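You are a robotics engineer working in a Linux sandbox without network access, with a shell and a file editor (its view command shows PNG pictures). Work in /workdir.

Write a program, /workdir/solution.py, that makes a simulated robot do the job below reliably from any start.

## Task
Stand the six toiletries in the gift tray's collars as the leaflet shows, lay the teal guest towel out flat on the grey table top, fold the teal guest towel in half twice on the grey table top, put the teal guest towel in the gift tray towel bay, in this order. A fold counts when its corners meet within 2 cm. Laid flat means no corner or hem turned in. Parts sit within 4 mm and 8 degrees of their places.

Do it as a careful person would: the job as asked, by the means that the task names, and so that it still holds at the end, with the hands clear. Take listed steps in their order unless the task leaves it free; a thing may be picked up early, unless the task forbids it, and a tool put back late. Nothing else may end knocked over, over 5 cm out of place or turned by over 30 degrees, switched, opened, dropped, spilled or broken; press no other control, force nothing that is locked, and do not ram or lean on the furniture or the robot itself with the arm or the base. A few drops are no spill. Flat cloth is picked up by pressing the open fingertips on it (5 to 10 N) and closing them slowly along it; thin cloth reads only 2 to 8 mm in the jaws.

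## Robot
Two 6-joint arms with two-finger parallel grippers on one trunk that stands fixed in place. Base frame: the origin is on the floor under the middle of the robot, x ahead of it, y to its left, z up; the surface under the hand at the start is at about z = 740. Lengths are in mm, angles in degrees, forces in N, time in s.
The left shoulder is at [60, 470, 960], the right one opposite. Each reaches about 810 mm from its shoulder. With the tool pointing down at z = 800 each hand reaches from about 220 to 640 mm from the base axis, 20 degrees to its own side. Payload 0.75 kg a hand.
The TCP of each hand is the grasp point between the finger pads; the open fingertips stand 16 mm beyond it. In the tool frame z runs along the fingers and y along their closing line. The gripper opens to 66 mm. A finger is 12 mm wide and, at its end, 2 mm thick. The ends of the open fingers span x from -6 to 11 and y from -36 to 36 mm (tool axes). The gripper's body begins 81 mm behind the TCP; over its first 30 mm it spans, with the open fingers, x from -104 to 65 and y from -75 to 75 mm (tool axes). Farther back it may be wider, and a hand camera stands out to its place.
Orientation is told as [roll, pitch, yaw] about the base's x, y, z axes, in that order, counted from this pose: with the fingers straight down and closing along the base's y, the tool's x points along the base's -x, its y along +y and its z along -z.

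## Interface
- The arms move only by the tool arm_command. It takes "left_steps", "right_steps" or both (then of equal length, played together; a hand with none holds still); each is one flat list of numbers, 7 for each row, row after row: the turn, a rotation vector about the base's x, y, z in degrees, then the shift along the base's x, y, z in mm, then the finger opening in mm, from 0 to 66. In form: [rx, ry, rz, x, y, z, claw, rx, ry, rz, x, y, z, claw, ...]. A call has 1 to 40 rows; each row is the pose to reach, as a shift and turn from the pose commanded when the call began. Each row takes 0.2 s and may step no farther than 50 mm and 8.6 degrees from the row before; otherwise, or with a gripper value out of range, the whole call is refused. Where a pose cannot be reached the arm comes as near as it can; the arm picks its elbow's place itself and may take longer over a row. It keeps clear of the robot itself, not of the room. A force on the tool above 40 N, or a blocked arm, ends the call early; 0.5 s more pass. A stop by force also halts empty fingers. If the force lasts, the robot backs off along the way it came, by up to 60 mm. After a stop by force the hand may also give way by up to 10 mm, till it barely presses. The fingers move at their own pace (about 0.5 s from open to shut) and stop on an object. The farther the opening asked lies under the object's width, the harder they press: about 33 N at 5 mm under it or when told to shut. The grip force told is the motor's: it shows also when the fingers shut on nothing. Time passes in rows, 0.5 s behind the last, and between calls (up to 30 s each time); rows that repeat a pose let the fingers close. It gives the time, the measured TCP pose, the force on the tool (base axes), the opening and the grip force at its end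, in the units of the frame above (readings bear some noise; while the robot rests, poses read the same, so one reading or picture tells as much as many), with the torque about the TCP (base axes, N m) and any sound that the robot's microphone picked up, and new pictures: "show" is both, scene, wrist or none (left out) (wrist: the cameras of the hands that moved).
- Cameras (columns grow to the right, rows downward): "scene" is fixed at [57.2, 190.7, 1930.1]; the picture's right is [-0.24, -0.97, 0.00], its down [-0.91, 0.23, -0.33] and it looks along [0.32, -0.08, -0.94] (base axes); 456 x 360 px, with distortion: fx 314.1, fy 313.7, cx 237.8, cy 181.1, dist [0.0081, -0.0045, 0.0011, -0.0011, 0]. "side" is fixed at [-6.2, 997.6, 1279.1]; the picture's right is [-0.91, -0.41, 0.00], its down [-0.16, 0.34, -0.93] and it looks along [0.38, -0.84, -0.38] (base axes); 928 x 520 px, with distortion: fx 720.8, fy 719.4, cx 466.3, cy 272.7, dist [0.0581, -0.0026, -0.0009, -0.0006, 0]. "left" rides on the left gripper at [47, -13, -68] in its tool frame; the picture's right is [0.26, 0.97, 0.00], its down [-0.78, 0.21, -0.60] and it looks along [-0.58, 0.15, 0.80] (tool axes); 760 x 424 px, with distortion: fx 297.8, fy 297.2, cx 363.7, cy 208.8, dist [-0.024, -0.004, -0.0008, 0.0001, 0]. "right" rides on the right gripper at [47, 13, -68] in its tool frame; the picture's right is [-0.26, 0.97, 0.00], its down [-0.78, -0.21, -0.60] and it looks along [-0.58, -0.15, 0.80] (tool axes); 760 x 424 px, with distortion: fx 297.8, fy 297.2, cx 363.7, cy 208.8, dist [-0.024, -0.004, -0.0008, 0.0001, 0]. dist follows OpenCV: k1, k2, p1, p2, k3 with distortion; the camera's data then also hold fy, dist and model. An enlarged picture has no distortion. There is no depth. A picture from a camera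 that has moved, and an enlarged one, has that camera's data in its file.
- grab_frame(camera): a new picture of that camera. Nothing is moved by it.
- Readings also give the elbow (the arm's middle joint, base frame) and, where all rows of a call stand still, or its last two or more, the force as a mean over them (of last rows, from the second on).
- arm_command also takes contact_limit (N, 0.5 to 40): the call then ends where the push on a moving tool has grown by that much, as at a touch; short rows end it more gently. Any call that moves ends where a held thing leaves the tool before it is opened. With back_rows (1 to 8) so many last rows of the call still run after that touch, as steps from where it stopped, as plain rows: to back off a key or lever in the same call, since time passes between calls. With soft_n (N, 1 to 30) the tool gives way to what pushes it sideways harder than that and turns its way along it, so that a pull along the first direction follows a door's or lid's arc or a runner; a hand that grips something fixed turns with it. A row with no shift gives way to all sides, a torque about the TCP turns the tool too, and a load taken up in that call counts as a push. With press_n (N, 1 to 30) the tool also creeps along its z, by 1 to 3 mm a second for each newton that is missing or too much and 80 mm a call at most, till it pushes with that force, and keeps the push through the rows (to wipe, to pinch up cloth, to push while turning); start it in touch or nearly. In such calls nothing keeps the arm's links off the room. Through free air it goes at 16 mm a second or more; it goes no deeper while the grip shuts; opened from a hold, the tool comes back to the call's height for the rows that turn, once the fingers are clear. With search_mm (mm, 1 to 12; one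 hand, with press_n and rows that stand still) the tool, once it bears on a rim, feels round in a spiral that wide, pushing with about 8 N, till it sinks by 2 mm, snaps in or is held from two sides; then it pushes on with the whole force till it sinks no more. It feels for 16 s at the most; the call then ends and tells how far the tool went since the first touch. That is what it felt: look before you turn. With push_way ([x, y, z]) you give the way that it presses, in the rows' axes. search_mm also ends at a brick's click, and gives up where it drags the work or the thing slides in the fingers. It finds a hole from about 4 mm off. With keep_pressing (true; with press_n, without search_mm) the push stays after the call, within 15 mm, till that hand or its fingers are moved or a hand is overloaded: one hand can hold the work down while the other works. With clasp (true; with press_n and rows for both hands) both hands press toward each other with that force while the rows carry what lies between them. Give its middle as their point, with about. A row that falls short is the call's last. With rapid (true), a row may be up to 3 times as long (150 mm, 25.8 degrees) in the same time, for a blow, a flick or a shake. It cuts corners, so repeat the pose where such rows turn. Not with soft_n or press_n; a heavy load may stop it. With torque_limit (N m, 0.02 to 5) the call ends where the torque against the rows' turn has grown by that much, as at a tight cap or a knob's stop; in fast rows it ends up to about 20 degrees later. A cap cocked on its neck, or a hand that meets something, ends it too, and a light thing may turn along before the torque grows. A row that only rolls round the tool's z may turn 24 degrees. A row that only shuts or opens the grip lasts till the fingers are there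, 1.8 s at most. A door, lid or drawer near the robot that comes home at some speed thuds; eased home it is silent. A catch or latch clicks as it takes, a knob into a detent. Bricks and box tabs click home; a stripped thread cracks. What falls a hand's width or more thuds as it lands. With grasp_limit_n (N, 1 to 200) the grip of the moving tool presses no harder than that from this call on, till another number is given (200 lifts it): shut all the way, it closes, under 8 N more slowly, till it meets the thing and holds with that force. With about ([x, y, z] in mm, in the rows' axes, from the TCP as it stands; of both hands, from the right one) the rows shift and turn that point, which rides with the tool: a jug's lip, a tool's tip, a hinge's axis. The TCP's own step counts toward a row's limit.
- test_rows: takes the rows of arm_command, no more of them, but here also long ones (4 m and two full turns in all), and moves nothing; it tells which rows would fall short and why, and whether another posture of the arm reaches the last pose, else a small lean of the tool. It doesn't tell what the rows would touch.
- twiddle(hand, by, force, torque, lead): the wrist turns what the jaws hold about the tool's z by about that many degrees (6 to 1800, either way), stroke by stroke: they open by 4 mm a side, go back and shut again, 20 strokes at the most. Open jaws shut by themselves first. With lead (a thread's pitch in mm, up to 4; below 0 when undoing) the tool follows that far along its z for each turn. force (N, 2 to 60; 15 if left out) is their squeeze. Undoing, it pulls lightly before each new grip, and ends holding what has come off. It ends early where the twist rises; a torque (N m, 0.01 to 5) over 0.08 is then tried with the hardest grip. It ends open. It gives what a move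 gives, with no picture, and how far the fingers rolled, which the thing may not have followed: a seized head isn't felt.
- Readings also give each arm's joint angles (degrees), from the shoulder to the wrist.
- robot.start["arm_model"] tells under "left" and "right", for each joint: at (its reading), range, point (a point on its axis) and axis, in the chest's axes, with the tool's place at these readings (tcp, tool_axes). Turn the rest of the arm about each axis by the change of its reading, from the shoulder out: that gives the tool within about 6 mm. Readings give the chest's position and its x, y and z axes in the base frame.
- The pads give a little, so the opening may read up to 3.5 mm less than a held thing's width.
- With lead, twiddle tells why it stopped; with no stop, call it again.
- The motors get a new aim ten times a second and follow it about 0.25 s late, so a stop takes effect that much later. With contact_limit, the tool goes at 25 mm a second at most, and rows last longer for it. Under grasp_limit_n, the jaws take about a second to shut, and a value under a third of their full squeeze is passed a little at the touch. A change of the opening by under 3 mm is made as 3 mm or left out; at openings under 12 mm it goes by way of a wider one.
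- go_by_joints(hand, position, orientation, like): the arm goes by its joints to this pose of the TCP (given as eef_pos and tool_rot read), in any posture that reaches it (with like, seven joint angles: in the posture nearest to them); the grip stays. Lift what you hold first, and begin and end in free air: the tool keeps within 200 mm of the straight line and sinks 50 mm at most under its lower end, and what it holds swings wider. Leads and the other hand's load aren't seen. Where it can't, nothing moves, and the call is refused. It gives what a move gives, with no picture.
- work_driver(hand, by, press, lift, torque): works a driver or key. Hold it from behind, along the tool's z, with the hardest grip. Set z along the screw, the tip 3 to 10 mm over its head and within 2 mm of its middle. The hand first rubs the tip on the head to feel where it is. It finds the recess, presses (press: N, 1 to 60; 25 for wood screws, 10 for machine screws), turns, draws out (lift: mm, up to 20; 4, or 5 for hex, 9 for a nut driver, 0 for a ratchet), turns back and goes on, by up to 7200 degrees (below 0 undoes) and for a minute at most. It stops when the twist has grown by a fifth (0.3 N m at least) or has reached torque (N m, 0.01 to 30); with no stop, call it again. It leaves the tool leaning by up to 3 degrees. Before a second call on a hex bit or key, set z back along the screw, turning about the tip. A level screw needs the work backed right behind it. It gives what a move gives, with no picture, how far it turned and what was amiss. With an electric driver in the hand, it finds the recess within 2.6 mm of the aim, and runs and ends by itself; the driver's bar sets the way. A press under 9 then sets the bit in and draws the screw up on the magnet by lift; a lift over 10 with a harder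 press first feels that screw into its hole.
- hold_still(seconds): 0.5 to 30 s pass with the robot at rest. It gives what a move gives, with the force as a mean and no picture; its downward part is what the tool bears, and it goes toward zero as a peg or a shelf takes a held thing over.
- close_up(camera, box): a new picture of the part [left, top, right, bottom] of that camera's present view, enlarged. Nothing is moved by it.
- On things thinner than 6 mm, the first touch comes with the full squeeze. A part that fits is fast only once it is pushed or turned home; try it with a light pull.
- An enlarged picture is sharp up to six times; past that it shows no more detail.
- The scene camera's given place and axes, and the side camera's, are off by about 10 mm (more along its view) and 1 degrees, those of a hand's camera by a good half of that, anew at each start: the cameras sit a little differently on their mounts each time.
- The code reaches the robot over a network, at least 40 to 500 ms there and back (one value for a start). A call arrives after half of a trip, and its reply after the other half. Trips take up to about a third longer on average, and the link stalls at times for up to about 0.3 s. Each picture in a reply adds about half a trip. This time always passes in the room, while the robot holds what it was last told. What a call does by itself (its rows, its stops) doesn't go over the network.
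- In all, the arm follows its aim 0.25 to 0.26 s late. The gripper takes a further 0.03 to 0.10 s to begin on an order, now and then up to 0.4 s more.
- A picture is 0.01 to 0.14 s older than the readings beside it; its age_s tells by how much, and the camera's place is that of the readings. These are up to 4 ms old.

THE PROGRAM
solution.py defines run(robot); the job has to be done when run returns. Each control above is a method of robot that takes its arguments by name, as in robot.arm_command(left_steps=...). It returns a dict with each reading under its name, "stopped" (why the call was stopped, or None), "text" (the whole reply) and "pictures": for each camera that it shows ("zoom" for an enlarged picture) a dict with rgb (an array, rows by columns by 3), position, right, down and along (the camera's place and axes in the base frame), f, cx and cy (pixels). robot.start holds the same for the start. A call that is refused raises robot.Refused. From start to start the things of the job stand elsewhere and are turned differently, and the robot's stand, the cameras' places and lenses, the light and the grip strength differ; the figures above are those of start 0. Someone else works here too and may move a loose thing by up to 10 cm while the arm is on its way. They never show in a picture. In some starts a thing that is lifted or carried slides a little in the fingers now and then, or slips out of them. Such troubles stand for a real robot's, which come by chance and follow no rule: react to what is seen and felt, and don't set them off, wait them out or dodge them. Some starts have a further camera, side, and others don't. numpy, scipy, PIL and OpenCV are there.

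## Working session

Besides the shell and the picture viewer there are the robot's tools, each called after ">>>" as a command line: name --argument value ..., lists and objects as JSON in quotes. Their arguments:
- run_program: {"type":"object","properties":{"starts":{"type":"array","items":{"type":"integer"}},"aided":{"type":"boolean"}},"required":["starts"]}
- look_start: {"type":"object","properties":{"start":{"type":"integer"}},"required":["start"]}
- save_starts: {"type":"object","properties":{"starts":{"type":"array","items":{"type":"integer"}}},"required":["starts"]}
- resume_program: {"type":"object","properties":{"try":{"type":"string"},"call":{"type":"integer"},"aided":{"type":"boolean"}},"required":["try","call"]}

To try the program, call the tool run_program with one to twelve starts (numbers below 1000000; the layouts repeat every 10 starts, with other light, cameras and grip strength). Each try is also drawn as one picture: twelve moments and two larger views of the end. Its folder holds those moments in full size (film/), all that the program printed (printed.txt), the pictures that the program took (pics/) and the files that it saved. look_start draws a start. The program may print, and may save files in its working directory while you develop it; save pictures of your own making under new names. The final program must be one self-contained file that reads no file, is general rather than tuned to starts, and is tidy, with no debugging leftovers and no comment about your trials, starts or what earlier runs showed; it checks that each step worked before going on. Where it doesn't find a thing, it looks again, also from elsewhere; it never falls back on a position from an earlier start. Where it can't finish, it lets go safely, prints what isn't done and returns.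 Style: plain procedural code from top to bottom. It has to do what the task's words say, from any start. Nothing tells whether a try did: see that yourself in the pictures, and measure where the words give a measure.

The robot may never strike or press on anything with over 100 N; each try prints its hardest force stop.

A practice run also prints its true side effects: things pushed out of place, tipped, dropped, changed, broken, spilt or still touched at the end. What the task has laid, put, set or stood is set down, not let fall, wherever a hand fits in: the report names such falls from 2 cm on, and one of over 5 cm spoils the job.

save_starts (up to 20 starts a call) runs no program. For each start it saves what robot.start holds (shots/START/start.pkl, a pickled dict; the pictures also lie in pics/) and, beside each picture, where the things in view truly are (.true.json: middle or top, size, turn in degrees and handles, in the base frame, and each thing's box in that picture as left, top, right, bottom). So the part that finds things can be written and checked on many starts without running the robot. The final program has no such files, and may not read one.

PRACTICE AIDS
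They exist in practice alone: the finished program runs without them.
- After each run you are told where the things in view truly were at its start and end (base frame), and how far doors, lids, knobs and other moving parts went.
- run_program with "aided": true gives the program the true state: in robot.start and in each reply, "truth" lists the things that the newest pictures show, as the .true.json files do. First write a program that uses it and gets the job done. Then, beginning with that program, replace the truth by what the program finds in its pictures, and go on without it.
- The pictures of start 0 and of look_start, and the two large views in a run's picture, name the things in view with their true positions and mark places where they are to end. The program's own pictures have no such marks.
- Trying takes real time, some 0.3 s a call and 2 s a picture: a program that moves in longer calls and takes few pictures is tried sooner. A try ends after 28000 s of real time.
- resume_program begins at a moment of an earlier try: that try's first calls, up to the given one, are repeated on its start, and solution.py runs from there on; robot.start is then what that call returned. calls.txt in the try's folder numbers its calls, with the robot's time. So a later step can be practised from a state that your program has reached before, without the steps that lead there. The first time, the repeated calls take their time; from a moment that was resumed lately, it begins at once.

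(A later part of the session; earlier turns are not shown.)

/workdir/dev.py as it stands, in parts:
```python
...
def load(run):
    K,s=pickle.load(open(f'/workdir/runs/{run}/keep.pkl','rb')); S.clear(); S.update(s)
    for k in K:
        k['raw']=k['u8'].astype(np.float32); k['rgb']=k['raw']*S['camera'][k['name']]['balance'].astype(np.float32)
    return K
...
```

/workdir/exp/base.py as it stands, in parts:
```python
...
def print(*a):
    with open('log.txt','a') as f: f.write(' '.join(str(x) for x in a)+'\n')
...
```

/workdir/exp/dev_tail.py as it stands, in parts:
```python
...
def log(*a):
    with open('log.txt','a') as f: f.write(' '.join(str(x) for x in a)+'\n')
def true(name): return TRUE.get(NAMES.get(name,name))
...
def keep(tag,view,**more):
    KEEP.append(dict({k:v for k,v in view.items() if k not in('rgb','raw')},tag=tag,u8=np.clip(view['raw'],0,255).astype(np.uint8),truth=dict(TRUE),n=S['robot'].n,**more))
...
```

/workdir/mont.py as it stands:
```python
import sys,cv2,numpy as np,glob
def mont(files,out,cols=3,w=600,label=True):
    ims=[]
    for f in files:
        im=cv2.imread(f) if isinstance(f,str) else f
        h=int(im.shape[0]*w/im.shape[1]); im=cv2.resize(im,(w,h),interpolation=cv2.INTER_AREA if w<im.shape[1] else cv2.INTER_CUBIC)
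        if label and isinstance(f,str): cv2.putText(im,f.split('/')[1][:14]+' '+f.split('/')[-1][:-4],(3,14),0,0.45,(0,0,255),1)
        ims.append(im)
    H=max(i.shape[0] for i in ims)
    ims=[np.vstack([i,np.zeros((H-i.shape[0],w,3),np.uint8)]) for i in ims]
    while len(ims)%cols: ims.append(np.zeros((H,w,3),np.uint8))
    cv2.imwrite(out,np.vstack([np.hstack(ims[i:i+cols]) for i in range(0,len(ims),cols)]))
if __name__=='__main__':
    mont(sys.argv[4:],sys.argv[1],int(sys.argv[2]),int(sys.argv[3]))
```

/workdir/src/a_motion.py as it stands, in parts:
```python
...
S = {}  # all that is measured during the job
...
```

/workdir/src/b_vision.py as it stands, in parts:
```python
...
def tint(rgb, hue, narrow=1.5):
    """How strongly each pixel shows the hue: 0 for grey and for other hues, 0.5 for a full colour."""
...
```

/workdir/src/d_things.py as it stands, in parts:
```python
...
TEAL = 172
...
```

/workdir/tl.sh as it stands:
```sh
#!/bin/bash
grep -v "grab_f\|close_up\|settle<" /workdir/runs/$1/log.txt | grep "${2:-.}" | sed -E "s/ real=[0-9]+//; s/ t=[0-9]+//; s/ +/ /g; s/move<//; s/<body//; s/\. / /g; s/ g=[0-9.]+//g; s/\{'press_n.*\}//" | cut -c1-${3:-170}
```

```bash
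cd /workdir && cat > st.py <<'E'
import re,sys,collections
for run in sys.argv[1:]:
    L=open(f'runs/{run}/log.txt').read().split('===== flatten',1)[1].splitlines(); out=[]; cur=''; j=-1
    for l in L:
        if l.startswith('SHOW'):
            j+=1; out.append(cur); m=re.search(r'open ([0-9.]+)',l); cur=f'{j}:{m and m.group(1)}'
        elif l.startswith('   hold'): cur+=' '+('1h' if 'None' in l else 'r'+l.rsplit(',',1)[1].strip(' ].0')[:2])
        elif l.startswith('   bites'): cur+=' miss' if 'None' in l else ''
        elif l.startswith('   taut'): cur+=' t'+l.split()[1]
        elif l.startswith('====='): cur+=' ['+l[6:].replace('flatten','L').replace('fold ','F')+']'
        elif l.startswith('#'):
            who=[w for w in l.split()[3].split('<') if w not in('move','together','apart')][0][:7] if 'real=' in l else ''
            if 'out of reach' in l:
                m=re.search(r"(left|right) hand out of reach.*?row \d+: (joint \d|the arm would meet|[a-z ]{8})",l); t=f' {who}:{m.group(1)[0]}{m.group(2).replace("joint ","j").replace("the arm would meet","body")}' if m else ' oor'
                if t not in cur: cur+=t
            if 'held thing' in l and who!='press':
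                t=' '+who+':slip'+re.search(r'\((left|right) hand',l).group(1)[0]
                if t not in cur: cur+=t
            elif 'stopped' in l and 'held thing' not in l: cur+=' '+who+':STOP'
    out.append(cur); print('---',run); print(' | '.join(o for o in out if o))
E
python3 st.py 048_start{0,1,2,3,4,5,6,7,8,9}
```

```text
--- 048_start0
0:0.25 r37 pinch:rj6 settle:rj6 press:rj6 miss | 1:0.25 r37 pinch:rj6 settle:rj6 miss | 2:0.25 r37 pinch:rj6 settle:rj6 miss | 3:0.25 r37 pinch:rj6 settle:rj6 miss | 4:0.25 r37 pinch:rj6 settle:rj6 miss | 5:0.25 r37 pinch:rj6 settle:rj6 miss | 6:0.25 | 7:0.44 r37 stretch:slipr t349 | 8:0.4 1h | 9:0.28 r37 miss | 10:0.28 r37 pinch:rbody stretch:slipl t446 | 11:0.3 r29 t214 | 12:0.84 r29 t276 | 13:0.87 | 14:0.44 r37 t444 | 15:0.51 r35 t203 | 16:0.95 r29 pinch:rbody miss | 17:0.95 r29 pinch:lbody settle:lbody miss | 18:0.97 r35 pinch:lbody settle:lbody release:lbody miss stand_o:lbody | 19:0.96 r29 miss | 20:0.96 | 21:0.46 r37 t443 | 22:0.42 r37 pinch:rbody miss | 23:0.42 r37 pinch:rbody miss
--- 048_start1
0:0.22 1h | 1:0.49 r37 stretch:slipr t349 | 2:0.4 1h | 3:0.4 r37 spread_:slipl t438 | 4:0.37 r37 t239 | 5:0.53 r35 pinch:rbody t231 | 6:0.52 sweep:slipl | 7:0.29 r37 t295 | 8:0.43 r37 t279 | 9:0.57 r35 t234 | 10:1.0 r29 t276 | 11:0.93 r35 spread_:slipr t447 | 12:0.45 1h | 13:0.38 miss | 14:0.38 r29 t379 | 15:0.52 r35 pinch:rbody sweep:slipl t450 | 16:0.35 1h | 17:0.37 r37 t321 | 18:0.41 r29 t337 | 19:0.45 r29 stretch:slipr t440 | 20:0.3 | 21:0.28 r37 t324
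--- 048_start2
0:0.26 r37 pinch:lj6 settle:lj6 miss | 1:0.26 r37 pinch:lj6 settle:lj6 miss | 2:0.26 r37 pinch:lj6 settle:lj6 miss | 3:0.26 r37 pinch:lj6 settle:lj6 miss | 4:0.26 r37 pinch:lj6 settle:lj6 miss | 5:0.26 r37 pinch:lj6 settle:lj6 miss | 6:0.26 | 7:0.36 r37 spread_:slipr t437 | 8:0.37 1h | 9:0.36 r37 miss | 10:0.36 r37 t416 | 11:0.6 r29 t305 | 12:1.0 [F1] | 13:0.52 [L] | 14:0.52 r29 t310 | 15:0.49 r29 t297 | 16:0.5 r29 t307 | 17:0.51 r29 t309 | 18:0.49 r29 t294 | 19:0.53 r29 t292 | 20:0.58 | 21:0.55 r37 spread_:slipl t432 | 22:0.43 r37 pinch:lbody sweep:rthe arm  t360 | 23:0.55 r37 miss stand_o:rj5 | 24:0.56 r37 miss | 25:0.57 r35 t247 | 26:0.99 r29 pinch:rbody t284 | 27:0.98 sweep:slipl | 28:0.96 r29 pinch:lbody t305 | 29:1.0 [F1] | 30:0.51 [F2] | 31:0.26 [L] | 32:0.26 r37 pinch:lbody t213 | 33:0.26 1h | 34:0.38 r37 miss | 35:0.38 r37 t336 | 36:0.42 r37 t444 | 37:0.38 r37 t312 | 38:0.56 | 39:0.54 r37 t378 | 40:0.58 r37 pinch:rbody stretch:slipr t446 | 41:0.34 1h | 42:0.5 r37 t442 | 43:0.58 r37 pinch:rbody settle:rbody miss | 44:0.59 r37 pinch:rbody t278 | 45:0.83 | 46:0.4 r37 miss | 47:0.4 r37 miss | 48:0.4 r37 miss | 49:0.41 r37 miss | 50:0.4 r37 t438 | 51:0.43 r37 t306 | 52:0.68 | 53:0.48 r37 miss | 54:0.48 r37 t315 | 55:0.98 r29 t304
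--- 048_start3
0:0.23 r37 t435 | 1:0.37 r37 pinch:lbody settle:lbody miss | 2:0.38 r37 pinch:lbody settle:lbody miss | 3:0.39 r37 pinch:lbody settle:lbody miss | 4:0.39 1h sweep:slipl | 5:0.4 r37 pinch:lbody settle:lbody miss | 6:0.4 pinch:lbody press:lbody | 7:0.5 r37 miss | 8:0.48 r37 t305 | 9:0.73 r37 miss | 10:0.75 r37 t430 | 11:0.44 r37 pinch:rbody settle:rbody miss | 12:0.44 r37 pinch:rbody settle:rbody miss | 13:0.44 | 14:0.4 r29 t394 | 15:0.38 r37 t313 | 16:0.54 r29 t322 | 17:0.97 r29 t302 | 18:1.0 [F1] | 19:0.51 [F2] | 20:0.27 travel:rbody [L] | 21:0.27 r37 pinch:lbody t222 | 22:0.26 1h | 23:0.27 1h | 24:0.26 1h | 25:0.49 r37 t370 | 26:0.66 r29 t294 | 27:1.0 [F1] | 28:0.52 [F2] | 29:0.27 [L] | 30:0.27 r37 pinch:lbody t215 | 31:0.26 1h | 32:0.25 1h | 33:0.28 1h | 34:0.48 r37 t435 | 35:0.45 r37 t284 | 36:0.93 | 37:0.57 r37 pinch:rbody settle:rbody miss | 38:0.57 r37 pinch:rbody settle:rbody miss | 39:0.57 r29 t276 | 40:0.99 [F1] | 41:0.5 [L] | 42:0.5 r29 t312 | 43:0.5 r29 t295 | 44:0.51 r29 t432 | 45:0.49 r37 pinch:rbody stretch:slipr t437 | 46:0.31 1h | 47:0.35 r37 miss | 48:0.35 | 49:0.51 r37 pinch:rbody miss | 50:0.51 r37 t323 | 51:0.89 r29 t312 | 52:0.89 r29 t309 | 53:1.0 [F1] miss
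--- 048_start4
0:0.23 r37 pinch:lj6 settle:lj6 miss | 1:0.23 r37 pinch:lj6 settle:lj6 miss | 2:0.23 r37 pinch:lj6 settle:lj6 miss | 3:0.23 r37 pinch:lj6 settle:lj6 miss | 4:0.23 r37 pinch:lj6 settle:lj6 miss | 5:0.23 r37 pinch:lj6 settle:lj6 miss | 6:0.23 | 7:0.28 r37 stretch:slipr t435 | 8:0.36 1h press:lbody | 9:0.64 r37 t263 | 10:0.83 r35 miss | 11:0.83 r35 miss | 12:0.83 r35 pinch:lbody settle:lbody sweep:STOP t189 sweep:STOP sweep:STOP stand_o:STOP | 13:0.36 | 14:0.35 r37 t382 | 15:0.37 r35 pinch:rbody t224 | 16:0.86 r35 spread_:slipr t438 | 17:0.43 1h pinch:lbody | 18:0.47 r37 t323 | 19:0.74 r37 t380 | 20:0.65 | 21:0.48 r37 pinch:rbody t419 | 22:0.42 r37 pinch:lbody settle:lbody miss | 23:0.42 r37 pinch:lbody settle:lbody miss
--- 048_start5
0:0.24 r37 pinch:lj6 settle:lj6 press:lj6 miss | 1:0.24 r37 pinch:lj6 settle:lj6 press:lj6 miss | 2:0.24 r37 pinch:lj6 settle:lj6 press:lj6 miss | 3:0.24 r37 pinch:lj6 settle:lj6 press:lj6 miss | 4:0.24 r37 pinch:lj6 settle:lj6 press:lj6 miss | 5:0.24 r37 pinch:lj6 settle:lj6 press:lj6 miss | 6:0.24 | 7:0.28 r37 t364 | 8:0.69 r37 t445 | 9:0.53 r37 t313 | 10:0.43 r37 pinch:lbody t312 | 11:0.41 r37 pinch:lbody t315 | 12:0.41 r37 pinch:lbody t317 | 13:0.41 pinch:lbody press:lbody | 14:0.43 r37 t333 | 15:0.56 r29 t298 | 16:1.0 [F1] | 17:0.53 [L] | 18:0.53 r29 t301 | 19:0.53 r29 t307 | 20:0.59 r29 t304 | 21:0.63 r29 t281 | 22:0.63 r29 t292 | 23:0.86 r29 t304 | 24:0.99 [F1] | 25:0.51 [F2] | 26:0.26 [bay]
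--- 048_start6
0:0.22 r37 t416 stand_o:rj5 | 1:0.46 r37 t442 | 2:0.55 r37 t265 stand_o:rthe arm  | 3:0.89 r35 miss stand_o:rj5 | 4:0.9 r35 t233 stand_o:rj5 | 5:0.75 r35 t232 stand_o:rj5 | 6:0.77 sweep:slipl | 7:0.56 r35 t245 stand_o:rj5 | 8:0.88 r29 spread_:slipr sweep:lbody t174 release:rbody stand_o:STOP | 9:0.8 r37 pinch:lbody miss | 10:0.8 r35 t246 stand_o:rthe arm  | 11:0.99 r29 miss stand_o:rthe arm  | 12:0.97 r37 t265 stand_o:rj5 | 13:0.79 | 14:0.53 r37 t344 | 15:0.49 r35 t229 stand_o:rthe arm  | 16:0.93 r37 t275 | 17:0.76 r35 t233 stand_o:rthe arm  | 18:0.97 r29 t204 stand_o:rthe arm  | 19:0.88 r35 miss stand_o:rj5 | 20:0.9 sweep:slipl | 21:0.93 r29 t293 stand_o:rj5 | 22:1.0 [F1] [L] | 23:1.0 [F1] [L] | 24:1.0 [F1] [L] | 25:1.0 [F1] | 26:0.51 [F2] | 27:0.26
--- 048_start7
0:0.23 r37 pinch:lj6 settle:lj6 press:lj6 miss | 1:0.23 r37 pinch:lj6 settle:lj6 press:lj6 miss | 2:0.23 r37 pinch:lj6 settle:lj6 press:lj6 miss | 3:0.23 r37 pinch:lj6 settle:lj6 press:lj6 miss | 4:0.23 r37 pinch:lj6 settle:lj6 press:lj6 miss | 5:0.23 r37 pinch:lj6 settle:lj6 press:lj6 miss | 6:0.23 | 7:0.28 r37 t281 | 8:0.6 r37 pinch:lj6 settle:lj6 miss | 9:0.6 r37 pinch:lj6 miss | 10:0.6 r37 t449 | 11:0.35 r37 t309 | 12:0.47 1h | 13:0.37 | 14:0.46 r37 t340 | 15:0.37 1h | 16:0.5 r37 t304 | 17:0.7 r37 miss stand_o:rthe arm  | 18:0.73 r37 t403 | 19:0.55 r37 miss | 20:0.57 | 21:0.4 r37 t443 | 22:0.54 r35 t216 sweep:slipl | 23:0.69 r37 miss
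--- 048_start8
0:0.23 r37 pinch:rj6 miss | 1:0.23 r37 pinch:rj6 miss | 2:0.23 r37 pinch:rj6 miss | 3:0.23 r37 pinch:rj6 settle:rj6 miss | 4:0.23 r37 pinch:rj6 miss | 5:0.23 r37 pinch:rj6 settle:rj6 miss | 6:0.23 | 7:0.33 r37 t331 | 8:0.53 r29 t285 | 9:0.99 [F1] fold_ov:lbody release:lbody | 10:0.5 [L] | 11:0.5 r29 t297 | 12:0.54 r29 t309 | 13:0.6 r29 pinch:lbody t308 | 14:0.61 r29 t439 | 15:0.55 r37 spread_:slipl t447 | 16:0.4 r37 pinch:lbody settle:lbody miss | 17:0.4 pinch:lbody settle:lbody press:lbody miss | 18:0.4 r37 pinch:lbody settle:lbody miss | 19:0.41 r37 pinch:lbody settle:lbody miss | 20:0.4 r37 pinch:lbody settle:lbody miss | 21:0.4 r37 pinch:lbody settle:lbody miss | 22:0.41 r37 pinch:lbody settle:lbody miss | 23:0.4 r37 pinch:lbody settle:lbody miss | 24:0.4 pinch:lbody press:lbody miss | 25:0.4 r37 pinch:lbody settle:lbody miss | 26:0.4 r37 pinch:lbody settle:lbody miss | 27:0.4 r37 pinch:lbody sweep:rthe arm  t317 | 28:0.85 r29 t310 | 29:1.0 [F1] fold_ov:slipl release:STOP | 30:0.6 [L] | 31:0.6 r29 pinch:lbody t307 | 32:0.67 r29 pinch:rbody miss | 33:0.67 r29 pinch:rbody miss | 34:0.67 r29 pinch:rbody miss | 35:0.67 r29 pinch:rbody miss | 36:0.67 r29 pinch:rbody miss | 37:0.67 pinch:lbody press:lbody miss | 38:0.67 r29 pinch:rbody miss | 39:0.67 r29 pinch:rbody miss | 40:0.67 r29 pinch:rbody miss | 41:0.67 r29 pinch:rbody miss | 42:0.67 r29 pinch:rbody miss | 43:0.67 r29 pinch:rbody miss | 44:0.67 | 45:0.4 r37 miss | 46:0.4 r37 miss | 47:0.4 r37 miss | 48:0.4 r37 miss | 49:0.4 r37 miss | 50:0.4 r37 miss | 51:0.4 miss | 52:0.4 r37 miss | 53:0.4 r37 miss | 54:0.4 r37 miss
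--- 048_start9
0:0.23 1h | 1:0.28 r37 t448 | 2:0.41 r37 spread_:slipl t439 | 3:0.34 r37 sweep:rthe arm  t303 | 4:0.41 r37 t304 | 5:0.72 r35 sweep:STOP t186 sweep:STOP sweep:STOP stand_o:STOP | 6:0.45 miss | 7:0.45 r37 pinch:lbody sweep:rthe arm  t437 | 8:0.42 r37 spread_:slipl t441 | 9:0.36 r37 sweep:STOP t192 sweep:STOP sweep:STOP stand_o:STOP | 10:0.3 r37 pinch:rbody miss | 11:0.3 r37 pinch:rbody settle:rbody miss | 12:0.31 r37 pinch:rbody settle:rbody miss | 13:0.32 pinch:lbody settle:lbody press:lbody miss | 14:0.32 r37 pinch:rbody settle:rbody miss | 15:0.33 r35 pinch:rbody settle:rbody release:rbody miss | 16:0.35 r37 pinch:rbody settle:rbody miss | 17:0.36 r37 pinch:rbody settle:rbody miss | 18:0.38 r37 pinch:rbody settle:rbody miss | 19:0.38 r37 t224 | 20:0.53 sweep:slipl | 21:0.53 r35 t253 | 22:0.89 r35 t246 | 23:1.0 r29 pinch:lbody miss
```

```bash
cd /workdir && python3 - <<'E'
import json,re,numpy as np
np.set_printoptions(linewidth=200,suppress=True)
d=json.load(open('shots/8/pics/000_scene.true.json'))
for t in (d['things'] if 'things' in d else list(d.values())[0]):
    if 'table' in t['name'] or 'towel' in t['name'] or 'leaf' in t['name']: print({k:v for k,v in t.items() if k!='box'})
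for s in range(10):
    L=open(f'runs/048_start{s}/log.txt').read().splitlines(); last=None
    for i,l in enumerate(L):
        if l.startswith('SHOW'): last=l
        if l.startswith('===== fold'):
            seg=[]
            for m in L[i+1:]:
                if m.startswith('====='): break
                if m.startswith('SHOW'): seg.append(m); break
                if m.startswith(('   bites','   landed')): seg.append(m)
            if len(seg)<3: continue
            g=lambda x:np.array(eval(re.search(r'\[\[.*?\]\]',x).group(0)))
            A,B=g(last),g(seg[-1]); print(s,l[6:],seg[0].strip(),seg[1].split('[[')[0].strip()[7:].replace('.0',''),seg[-1].split('hems')[1])
            if l.endswith('1'):
                o=np.argsort(A[:,0]); near=o[:2][np.argsort(-A[o[:2],1])]; far=o[2:][np.argsort(-A[o[2:],1])]
                print('     flat near',A[near,:2].tolist(),'far',A[far,:2].tolist(),' lower moved',(B-A)[near,:2].tolist(),' upper-lower',(B[far]-B[near]).tolist())
            else:
                o=np.lexsort((A[:,2],A[:,1]>A[:,1].mean())); b=o[0]; print('     (c3,c2,c0,c1) rel',(B[o]-B[b]).tolist(),'before',(A[o[1]]-A[o[0]])[:2],(A[o[3]]-A[o[2]])[:2],'moved',(B-A)[b,:2])
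E
awk '/===== flatten/{f=1} f' runs/048_start1/log.txt | grep -v "grab_f\|close_up\|settle<\|MARK\|sight\|apart" | sed -E "s/ real=[0-9]+//; s/ t=[0-9]+//; s/ +/ /g; s/move<//; s/<towel_trial//; s/<lay_flat//; s/together<//; s/<pinch_//; s/\{'press_n.*\}//; s/ g=[0-9.]+//g; s/F=\[[^]]*\]//g" | grep -B22 -m1 Traceback | cut -c1-170; grep -h -o "hand out of reach[^']*" runs/048*/log.txt | sed -E 's/row [0-9]+/row/g; s/[0-9.]+ (mm|deg)/N/g' | cut -c50-220 | sort | uniq -c | sort -rn | head
```

```text
{'name': 'teal guest towel', 'centre': [362.0, -147.0, 764.0], 'corners': [[308.0, -286.0, 743.0], [334.0, -281.0, 756.0], [467.0, -94.0, 754.0], [338.0, -36.0, 766.0]], 'top_z': 812.0, 'own_corners': [[359.0, -67.0, 743.0], [306.0, -154.0, 743.0], [308.0, -286.0, 743.0], [415.0, -75.0, 753.0]], 'lies_open': 0.23}
{'name': 'grey table top', 'top': [528.0, -150.0, 740.0], 'size': [1380.0, 700.0], 'yaw': 90.0}
{'name': 'gift tray towel bay', 'top': [328.0, -460.0, 746.0], 'size': [264.0, 194.0], 'yaw': 90.0}
{'name': 'gift set leaflet', 'centre': [708.0, -93.0, 873.0], 'size': [420.0, 193.0, 265.0], 'yaw': -81.0, 'tilt': 0, 'foot_top_z': [740.0, 1005.0]}
2 fold 1 bites [24, 25] [8.6, 3.9] [([260, 286, 764], 4.7), ([250, -17, 762], 3.9)]  [(146, 7), (353, 5)]
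     flat near [[218, 315], [206, -31]] far [[513, 311], [503, -49]]  lower moved [[26, 2], [12, -5]]  upper-lower [[-14, -14, 12], [-7, -7, 14]]
2 fold 1 bites [29, 25] [5.1, 4.7] [([261, 283, 767], 4.7), ([257, -25, 767], 3.5)]  [(156, 5), (348, 5), (142, 10), (344, 4)]
     flat near [[216, 311], [213, -42]] far [[509, 309], [509, -47]]  lower moved [[17, -7], [7, -9]]  upper-lower [[-6, -4, 14], [-24, 0, 6]]
2 fold 2 bites [49] [8.6] [([268, -13, 773], 8.2)]  [(158, 4), (165, 5)]
     (c3,c2,c0,c1) rel [[0, 0, 0], [-24, 0, 4], [-12, 12, 28], [-18, 1, 9]] before [-24   0] [-6 -4] moved [-1  2]
3 fold 1 bites [26, 24] [3.3, 2.4] [([256, 273, 765], 3), ([250, -29, 764], 2.4)]  [(142, 6), (349, 6), (136, 4), (359, 9)]
     flat near [[197, 303], [214, -44]] far [[493, 325], [506, -30]]  lower moved [[19, 2], [2, -3]]  upper-lower [[-6, -18, 16], [0, -9, 4]]
3 fold 2 bites [50] [7.5] [([280, -13, 775], 6)]  [(155, 11), (158, 1), (148, 8), (169, 4)]
     (c3,c2,c0,c1) rel [[0, 0, 0], [0, -8, 5], [-11, 7, 24], [-14, 0, 6]] before [ 0 -9] [ -6 -18] moved [0 2]
3 fold 1 bites [25, 27] [3.6, 2.7] [([260, 288, 764], 3.6), ([249, -10, 765], 2.4)]  [(138, 5), (352, 5), (140, 4), (354, 7)]
     flat near [[212, 323], [200, -22]] far [[502, 312], [492, -41]]  lower moved [[14, -1], [20, -9]]  upper-lower [[5, -6, 21], [1, 0, 6]]
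3 fold 2 bites [52] [9.0] [([292, 7, 774], 7.2)]  [(141, 4), (176, 6)]
     (c3,c2,c0,c1) rel [[0, 0, 0], [0, 0, 6], [-3, 11, 24], [6, -5, 9]] before [1 0] [ 5 -6] moved [1 3]
3 fold 1 bites [26, 23] [3.6, 2.1] [([270, 279, 764], 3.6), ([249, -30, 766], 2.1)]  [(143, 4), (353, 10)]
     flat near [[220, 313], [213, -43]] far [[510, 311], [506, -36]]  lower moved [[20, 5], [-1, 6]]  upper-lower [[-14, -16, 19], [-8, 2, 6]]
5 fold 1 bites [26, 26] [3.4, 5.0] [([262, 282, 764], 2.8), ([238, -34, 767], 2.2)]  [(350, 3), (140, 5)]
     flat near [[217, 311], [205, -46]] far [[512, 300], [495, -54]]  lower moved [[26, 1], [-7, 4]]  upper-lower [[0, -22, 10], [26, -19, 9]]
5 fold 1 bites [26, 23] [5.0, 2.2] [([252, 274, 765], 2.5), ([251, -36, 765], 2.2)]  [(141, 4), (353, 3), (140, 4), (359, 7)]
     flat near [[215, 302], [218, -53]] far [[508, 299], [506, -53]]  lower moved [[17, 0], [-6, 3]]  upper-lower [[-2, -13, 6], [-3, -7, 4]]
5 fold 2 bites [50] [6.4] [([282, -17, 774], 5.9)]  [(145, 2), (170, 3), (146, 4), (176, 11)]
     (c3,c2,c0,c1) rel [[0, 0, 0], [-3, -8, 5], [-6, 5, 16], [-3, -3, 11]] before [-3 -7] [ -2 -13] moved [0 0]
6 fold 1 bites [28, 21] [3.6, 3.8] [([350, 264, 766], 3.4), ([330, -34, 770], 3.4)]  [(143, 8), (351, 3), (133, 5), (353, 9)]
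     flat near [[298, 298], [291, -46]] far [[594, 296], [583, -59]]  lower moved [[23, 2], [-1, -8]]  upper-lower [[-6, -9, 17], [-10, -4, 16]]
6 fold 2 bites [51] [8.7] [([355, -24, 773], 7)]  [(145, 7), (162, 6)]
     (c3,c2,c0,c1) rel [[0, 0, 0], [-14, -5, 10], [-8, 12, 21], [-17, 10, 11]] before [-10  -4] [-6 -9] moved [1 2]
8 fold 1 bites [28, 21] [2.6, 3.5] [([269, 278, 768], 2.4), ([269, -28, 766], 3.4)]  [(139, 6), (346, 4)]
     flat near [[224, 315], [218, -42]] far [[513, 310], [514, -38]]  lower moved [[14, -9], [26, -9]]  upper-lower [[-12, -21, 0], [-10, -12, 6]]
8 fold 1 bites [26, 24] [2.6, 3.2] [([238, 277, 765], 0), ([248, -22, 766], 2.9)]  [(139, 6), (236, 18), (350, 16)]
     flat near [[184, 304], [204, -43]] far [[473, 330], [497, -24]]  lower moved [[39, 8], [8, 1]]  upper-lower [[195, -55, 5], [13, 10, 26]]
#865 sweep<draw_out l n=21 [372.6 364.9 764.3]  o=4.5 
#866 release<release_ l n=4 [372.1 364.8 766.6]  o=41.5 
#867 release<release_ l n=5 [372.6 365.2 835.4]  o=41.5 
#868 stand_off<survey_towel<survey_ l n=17 [ 322.3 417.5 1150.5]  o=65.5 r n=17 [ 317.7 -158.1 1149.4]  o=66.0 
#871 stand_off<survey_towel<survey_ l n=2 [ 305.3 450.7 1152.8]  o=65.5 r n=2 [ 305. -128.8 1150.1]  o=66.0 
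SHOW [[355, 117, 775], [319, 310, 762], [343, 167, 763], [310, 221, 743]] open 0.28 top 791.0 hems []
 hold [[(array([356., 366.]), 80, 0), (array([315., 156.]), 70, 30)], 370.0]
#874 pinch l n=33 [346.3 346.5 816.1]  o=65.5 r n=33 [306.2 128.3 809.3]  o=66.0 
#877 pinch l n=5 [354.9 382.6 760.2]  o=39.5 r n=5 [316. 156. 759.]  o=40.0 
#879 pinch l n=3 [355.6 383.1 748.2]  o=39.5 r n=3 [318.1 159.4 751.2]  o=40.0 
#880 press<pinch l n=5 [356. 382.9 747.1]  o=39.2 r n=5 [319.2 162.1 750. ]  o=40.0  
#883 press<pinch l n=10 [358.9 382.2 747.3]  o=6.5 r n=10 [319.6 163. 750.2]  o=7.2  
#884 set_claws<pinch l n=2 [358.9 382.2 747.3]  o=6.5 r n=2 [319.6 163. 750.2]  o=7.2 
 bites [43, 52] [6.5, 7.2]
#885 spread_out l n=5 [351.5 384.8 848.6]  o=5.5 r n=5 [317.1 154.8 828.1]  o=4.0 
#886 sweep<spread_out l n=12 [ 381.3 230. 1146. ]  o=5.5 r n=12 [ 380.1 38. 1156.9]  o=4.0 
 taut 324 [[406, 165, 910], [367, 225, 1171], [370, 88, 1060], [370, -89, 1088]]
#897 sweep<spread_out l n=18 [ 574.6 289.4 1079.4]  o=2.8 r n=18 [ 574.6 -26.7 1070.8]  o=4.0 
#898 sweep<spread_out l n=19 [265.1 296.1 762.9]  o=2.8 r n=19 [262.1 -37.5 771.6]  o=3.8 
#899 release<release_ l n=4 [263.1 300.9 764.5]  o=41.8 r n=4 [264.6 -45.1 770. ]  o=41.8 
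#900 release<release_ l n=5 [263.5 300.5 833.6]  o=41.8 r n=5 [265.4 -44.5 837.9]  o=41.8 
#901 stand_off<survey_towel<survey_ l n=31 [ 365.2 420.5 1147.4]  o=65.8 r n=31 [ 366.9 -155.2 1154.1]  o=65.8 
Traceback (most recent call last):
```

```bash
cd /workdir && cat > sv3.py <<'E'
import sys,re; exec(open('dev.py').read())
ims=[]
for run in sys.argv[3].split(','):
    K,s=pickle.load(open(f'runs/{run}/keep.pkl','rb')); S.update(s)
    for k in K:
        if k.get('shot') and re.search(sys.argv[4],k['tag']):
            im=np.ascontiguousarray(k['u8'][...,::-1]); t=k['truth']['teal guest towel']
            g=im[tint(k['u8'].astype(np.float32),TEAL,2.0)>0.05]; im=np.clip(im*(150/np.percentile(g[:,1],70)),0,255).astype(np.uint8)
            cv2.putText(im,f"{run[-1]} {k['tag']} {k['name']} {k['n']}",(5,28),0,.9,(0,255,255),2); ims.append(im)
mont(ims[int(sys.argv[5]):int(sys.argv[6])],'v/a.png',int(sys.argv[1]),int(sys.argv[2])); print(len(ims))
E
python3 sv3.py 4 470 048_start2,048_start3,048_start5,048_start6,048_start8 f1 0 28
```

```text
21
```

View /workdir/v/a.png

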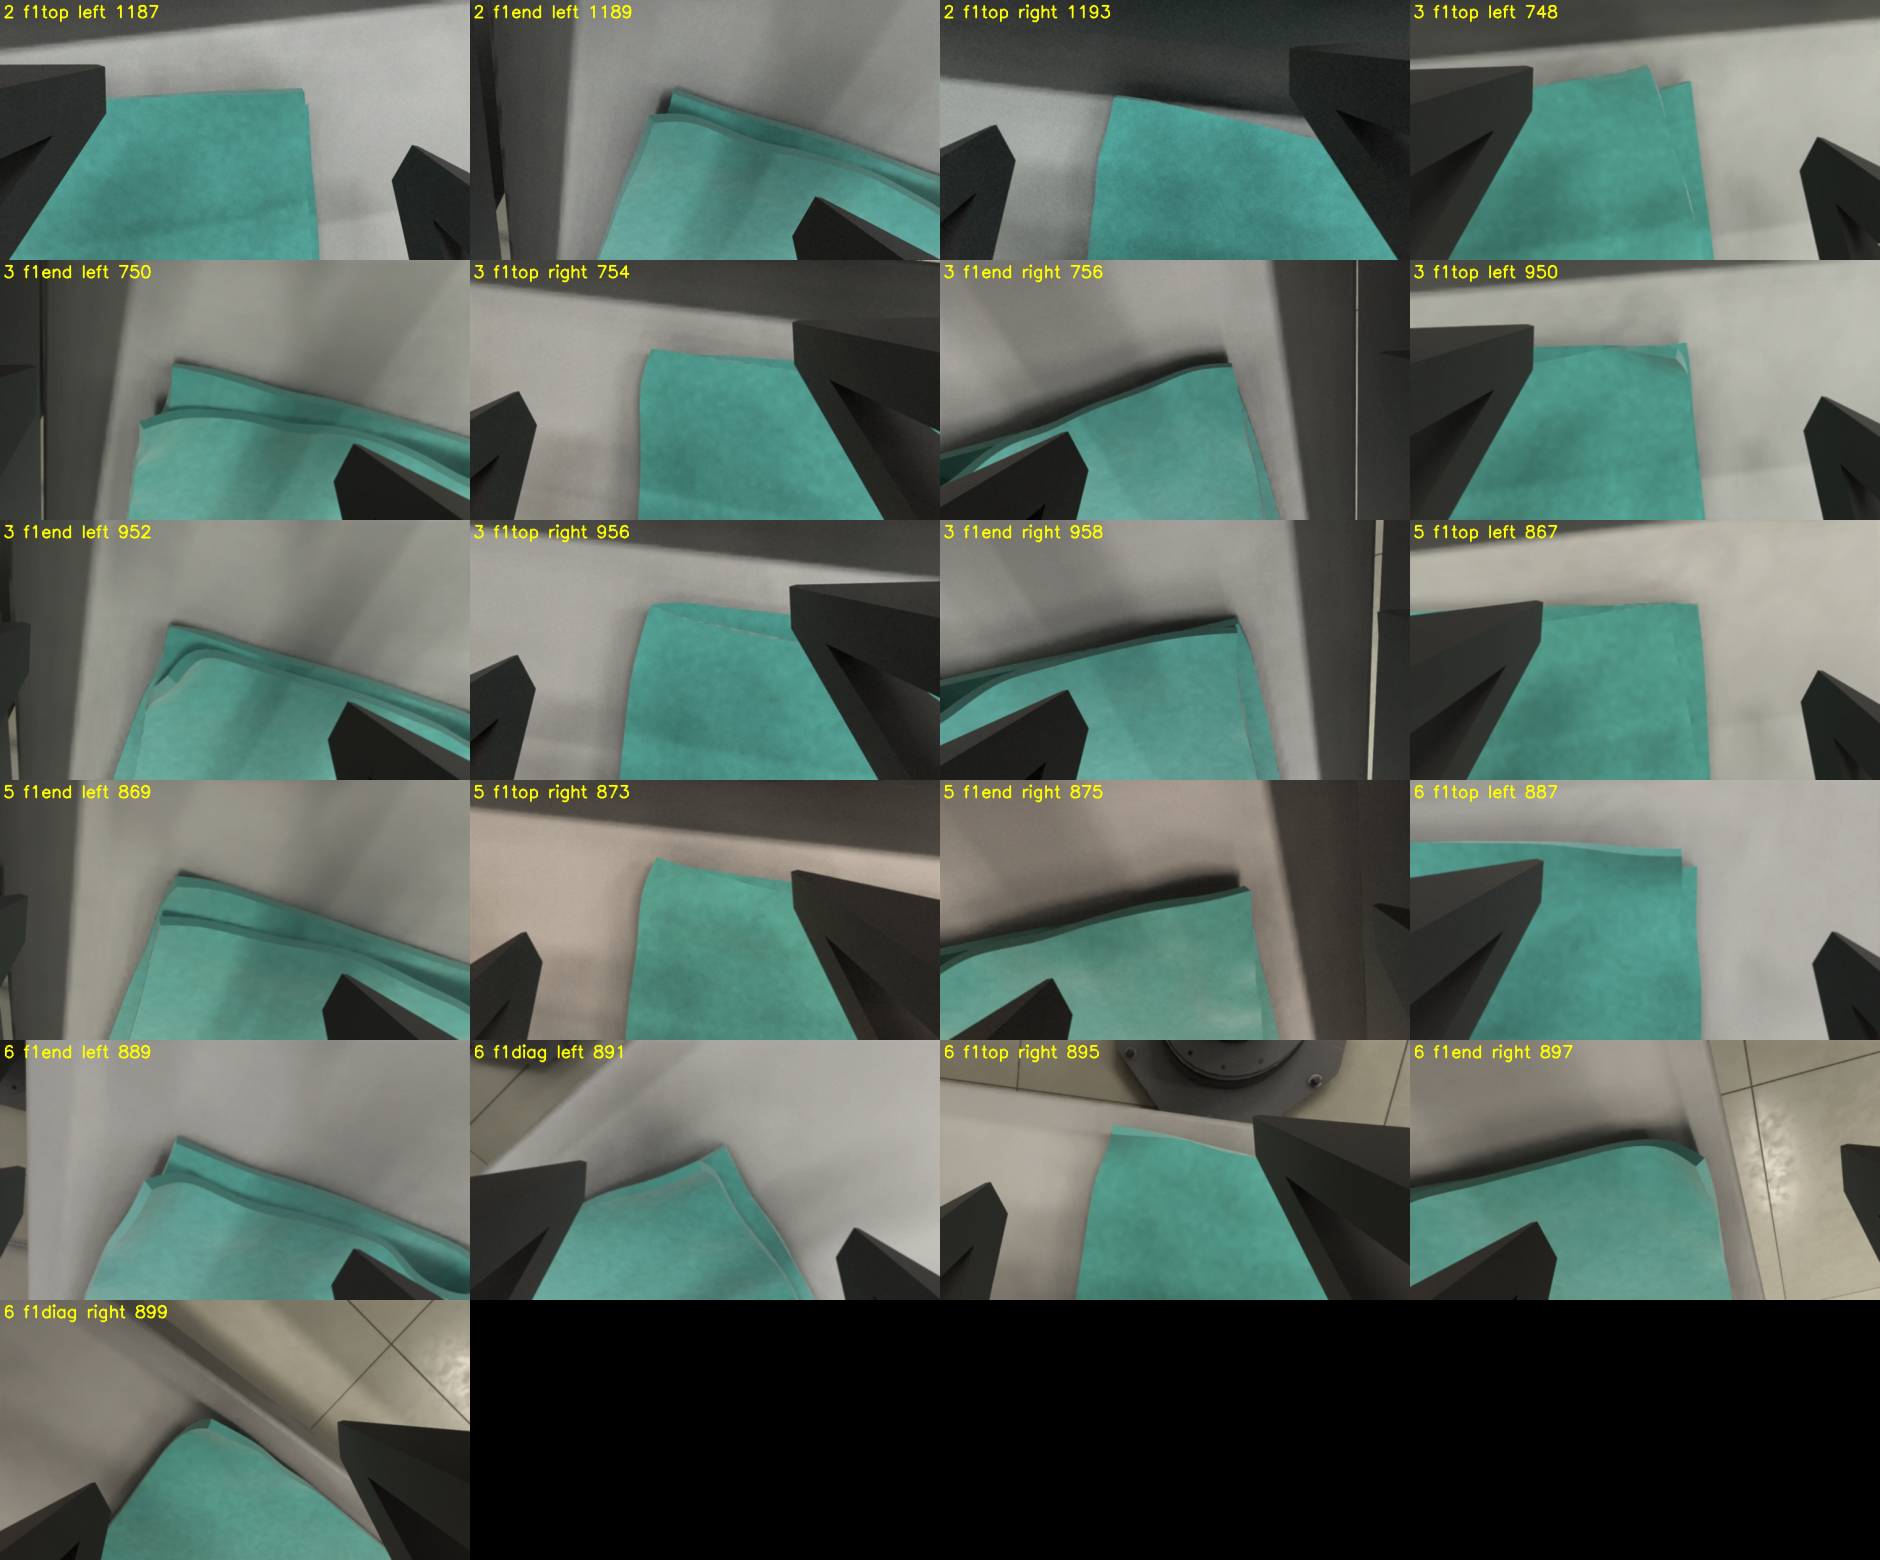

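```bash
cd /workdir && cat > an1.py <<'E'
import re,sys,numpy as np
np.set_printoptions(linewidth=200,suppress=True,precision=0)
vec=lambda s:np.array([float(v) for v in s.split()])
for run in sys.argv[2:]:
    L=open(f'runs/{run}/log.txt').read().splitlines()
    for i,l in enumerate(L):
        if l.startswith('SHOW'): last=l
        if l.startswith('===== fold '+sys.argv[1]):
            seg=[]
            for m in L[i+1:]:
                if m.startswith('====='): break
                seg.append(m)
                if m.startswith('SHOW'): break
            if not seg or not seg[-1].startswith('SHOW'): continue
            g=lambda x:np.array(eval(re.search(r'\[\[.*?\]\]',x).group(0)))
            A,B=g(last),g(seg[-1]); land=[m for m in seg if m.startswith('   landed')][0]; LC=g(land); hp=eval(land.split('[[')[0][10:])
            for n,h in enumerate(('left','right')[:len(hp)]):
                ss=[re.findall(r'\[([^\]]*)\]',m) for m in seg if m.startswith('   sight '+h)]
                if any(len(x)<3 for x in ss): print(run[-1],h,'None sight',[len(x) for x in ss]); continue
                (sp,seen,t0),(_,close,t1),(mk,mseen,t2)=[[vec(v) for v in x] for x in ss]
                pr=[vec(re.search(h[0]+r' n=\d+ \[([^\]]*)\]',m).group(1)) for m in seg if 'press<' in m or 'set_claws' in m]
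                u=np.linalg.norm(A-t0,axis=1).argmin(); w=np.linalg.norm(LC[:,:2]-t2[:2]-0,axis=1); w[u]=999; w=w.argmin(); H=np.array(hp[n][0])
                print(run[-1],h[0],'err',(B[u]-B[w])[:2],'| seen-t',(seen-t0)[:2],'close-t',(close-t1)[:2],'mark-t',(mseen-t2)[:2],'| press-t',(pr[0]-t1)[:2],'shut-press',(pr[-1]-pr[0])[:2],'land-t',(H-LC[w])[:2],'held-hand',(LC[u]-H),'low mv',(LC[w]-t2)[:2],(B[w]-LC[w])[:2])
E
python3 an1.py 1 048_start{2,3,5,6,8} 036_start8;  python3 an1.py 2 048_start{2,3,5,6}
```

```text
2 l err [-14 -14] | seen-t [  2. -20.] close-t [  2. -18.] mark-t [ -5. -26.] | press-t [ -2. -18.] shut-press [ 3. -2.] land-t [ 16. -31.] held-hand [-1. 16.  1.] low mv [-2.  0.] [0 0]
2 r err [-7 -7] | seen-t [ 6. 28.] close-t [ 3. 24.] mark-t [-2. 22.] | press-t [-2. 28.] shut-press [2. 3.] land-t [32. 21.] held-hand [ -3. -20.   3.] low mv [-12.   1.] [0 2]
2 l err [-6 -4] | seen-t [  5. -19.] close-t [  5. -18.] mark-t [ -1. -25.] | press-t [ -4. -18.] shut-press [ 0. -0.] land-t [ 28. -23.] held-hand [ 1. 16. -2.] low mv [ 0. -3.] [ 0 -2]
2 r err [-24   0] | seen-t [ 5. 26.] close-t [ 1. 19.] mark-t [-2. 28.] | press-t [-4. 24.] shut-press [2. 3.] land-t [41. 23.] held-hand [ -5. -11.   9.] low mv [-17.  -1.] [ 4 -3]
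3 l err [ -6 -18] | seen-t [ 12. -30.] close-t [ 12. -30.] mark-t [ 12. -24.] | press-t [  6. -32.] shut-press [ 4. -5.] land-t [ 39. -38.] held-hand [ 1. 21. -3.] low mv [-2. -2.] [-1 -6]
3 r err [ 0 -9] | seen-t [ 9. 13.] close-t [5. 4.] mark-t [ 0. 22.] | press-t [ 0. 12.] shut-press [2. 6.] land-t [34. 16.] held-hand [-6. -5. 12.] low mv [-12.  -3.] [ 0 -2]
3 l err [ 5 -6] | seen-t [ 11. -29.] close-t [ 11. -29.] mark-t [  8. -27.] | press-t [  6. -30.] shut-press [ 4. -3.] land-t [ 34. -34.] held-hand [-9. 24. -1.] low mv [-3.  0.] [0 0]
3 r err [1 0] | seen-t [10. 11.] close-t [9. 7.] mark-t [ 1. 21.] | press-t [ 3. 13.] shut-press [5. 2.] land-t [29. 21.] held-hand [-5. -1. 15.] low mv [-2.  1.] [0 0]
3 l err [-14 -16] | seen-t [ 13. -28.] close-t [ 13. -28.] mark-t [  9. -29.] | press-t [  7. -28.] shut-press [ 4. -1.] land-t [ 31. -39.] held-hand [-9. 21.  2.] low mv [0. 0.] [1 0]
3 r err [-8  2] | seen-t [ 8. 13.] close-t [4. 8.] mark-t [ 4. 15.] | press-t [ 1. 15.] shut-press [1. 4.] land-t [37.  8.] held-hand [-6. -2. 10.] low mv [-12.   0.] [0 1]
5 l err [  0 -22] | seen-t [  3. -19.] close-t [  3. -18.] mark-t [ -0. -21.] | press-t [ -3. -19.] shut-press [ 4. -1.] land-t [ 20. -30.] held-hand [-3.  6. 10.] low mv [ 1. -3.] [1 0]
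5 r err [ 26 -19] | seen-t [ 6. 24.] close-t [ 7. 18.] mark-t [ 4. 23.] | press-t [ 1. 23.] shut-press [2. 2.] land-t [40.  8.] held-hand [-3. -9. 16.] low mv [-9. -2.] [0 0]
5 l err [ -2 -13] | seen-t [  3. -18.] close-t [  3. -18.] mark-t [ -2. -22.] | press-t [ -3. -19.] shut-press [ 2. -1.] land-t [ 20. -29.] held-hand [-3. 20. 13.] low mv [ 0. -2.] [ 0 -1]
5 r err [-3 -7] | seen-t [ 5. 19.] close-t [ 4. 15.] mark-t [ 2. 22.] | press-t [ 1. 21.] shut-press [1. 5.] land-t [39. 14.] held-hand [-6.  0. 21.] low mv [-13.   0.] [0 0]
6 l err [-6 -9] | seen-t [ 10. -29.] close-t [ 10. -28.] mark-t [  2. -26.] | press-t [  2. -28.] shut-press [ 2. -2.] land-t [ 29. -36.] held-hand [ 7. 12. -8.] low mv [-2. -3.] [0 0]
6 r err [-10  -4] | seen-t [12. 19.] close-t [ 7. 12.] mark-t [ 7. 23.] | press-t [ 6. 19.] shut-press [7. 3.] land-t [40. 20.] held-hand [-14. -16.   7.] low mv [-12.  -2.] [0 0]
8 l err [-12 -21] | seen-t [  5. -26.] close-t [  5. -24.] mark-t [  0. -24.] | press-t [ -3. -23.] shut-press [ 1. -2.] land-t [ 31. -30.] held-hand [-9. 17. 22.] low mv [0. 0.] [ 0 -2]
8 r err [-10 -12] | seen-t [ 9. 20.] close-t [4. 9.] mark-t [ 4. 20.] | press-t [ 4. 22.] shut-press [3. 2.] land-t [26. 20.] held-hand [-10.  -7.   9.] low mv [-3. -1.] [ 1 -3]
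8 l err [195 -55] | seen-t [  5. -26.] close-t [  4. -25.] mark-t [ -3. -24.] | press-t [ -2. -26.] shut-press [ 3. -2.] land-t [ 15. -35.] held-hand [180. -20. -16.] low mv [4. 1.] [0 0]
8 r err [13 10] | seen-t [10. 16.] close-t [ 7. 10.] mark-t [ 1. 24.] | press-t [ 2. 14.] shut-press [0. 6.] land-t [36. 20.] held-hand [-8.  1. 17.] low mv [-13.   2.] [0 0]
8 l err [-1 -1] | seen-t [  2. -23.] close-t [  2. -21.] mark-t [ -1. -26.] | press-t [ -5. -21.] shut-press [1. 0.] land-t [ 25. -32.] held-hand [-1. 20.  4.] low mv [-2.  0.] [0 0]
8 r err [-2  5] | seen-t [ 9. 18.] close-t [ 6. 11.] mark-t [ 5. 18.] | press-t [ 2. 18.] shut-press [3. 5.] land-t [29. 17.] held-hand [-12. -14.  15.] low mv [-2.  1.] [1 0]
2 l err [-12  12] | seen-t [62.  0.] close-t [78. -1.] mark-t [56. -7.] | press-t [ 58. -20.] shut-press [  1. -25.] land-t [49. 36.] held-hand [-47.  29.  -7.] low mv [ 0. -1.] [0 0]
3 l err [-11  15] | seen-t [82. -4.] close-t [94. -4.] mark-t [73. -3.] | press-t [ 80. -24.] shut-press [  1. -29.] land-t [64. 40.] held-hand [-59.  39.  10.] low mv [0. 0.] [0 0]
3 l err [ 6 -5] | seen-t [81.  1.] close-t [86.  1.] mark-t [ 70. -10.] | press-t [ 77. -21.] shut-press [ -0. -29.] land-t [71. 35.] held-hand [-68.   2.  27.] low mv [-1. -1.] [0 0]
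5 l err [-6  5] | seen-t [74. -2.] close-t [87. -3.] mark-t [ 78. -10.] | press-t [ 71. -23.] shut-press [ -0. -26.] land-t [70. 33.] held-hand [-52.  43.  -1.] low mv [0. 0.] [0 0]
6 l err [-8 12] | seen-t [ 72. -10.] close-t [ 91. -13.] mark-t [ 69. -19.] | press-t [ 70. -31.] shut-press [ -0. -24.] land-t [64. 28.] held-hand [-55.  41.  -6.] low mv [ 0. -2.] [0 0]
```

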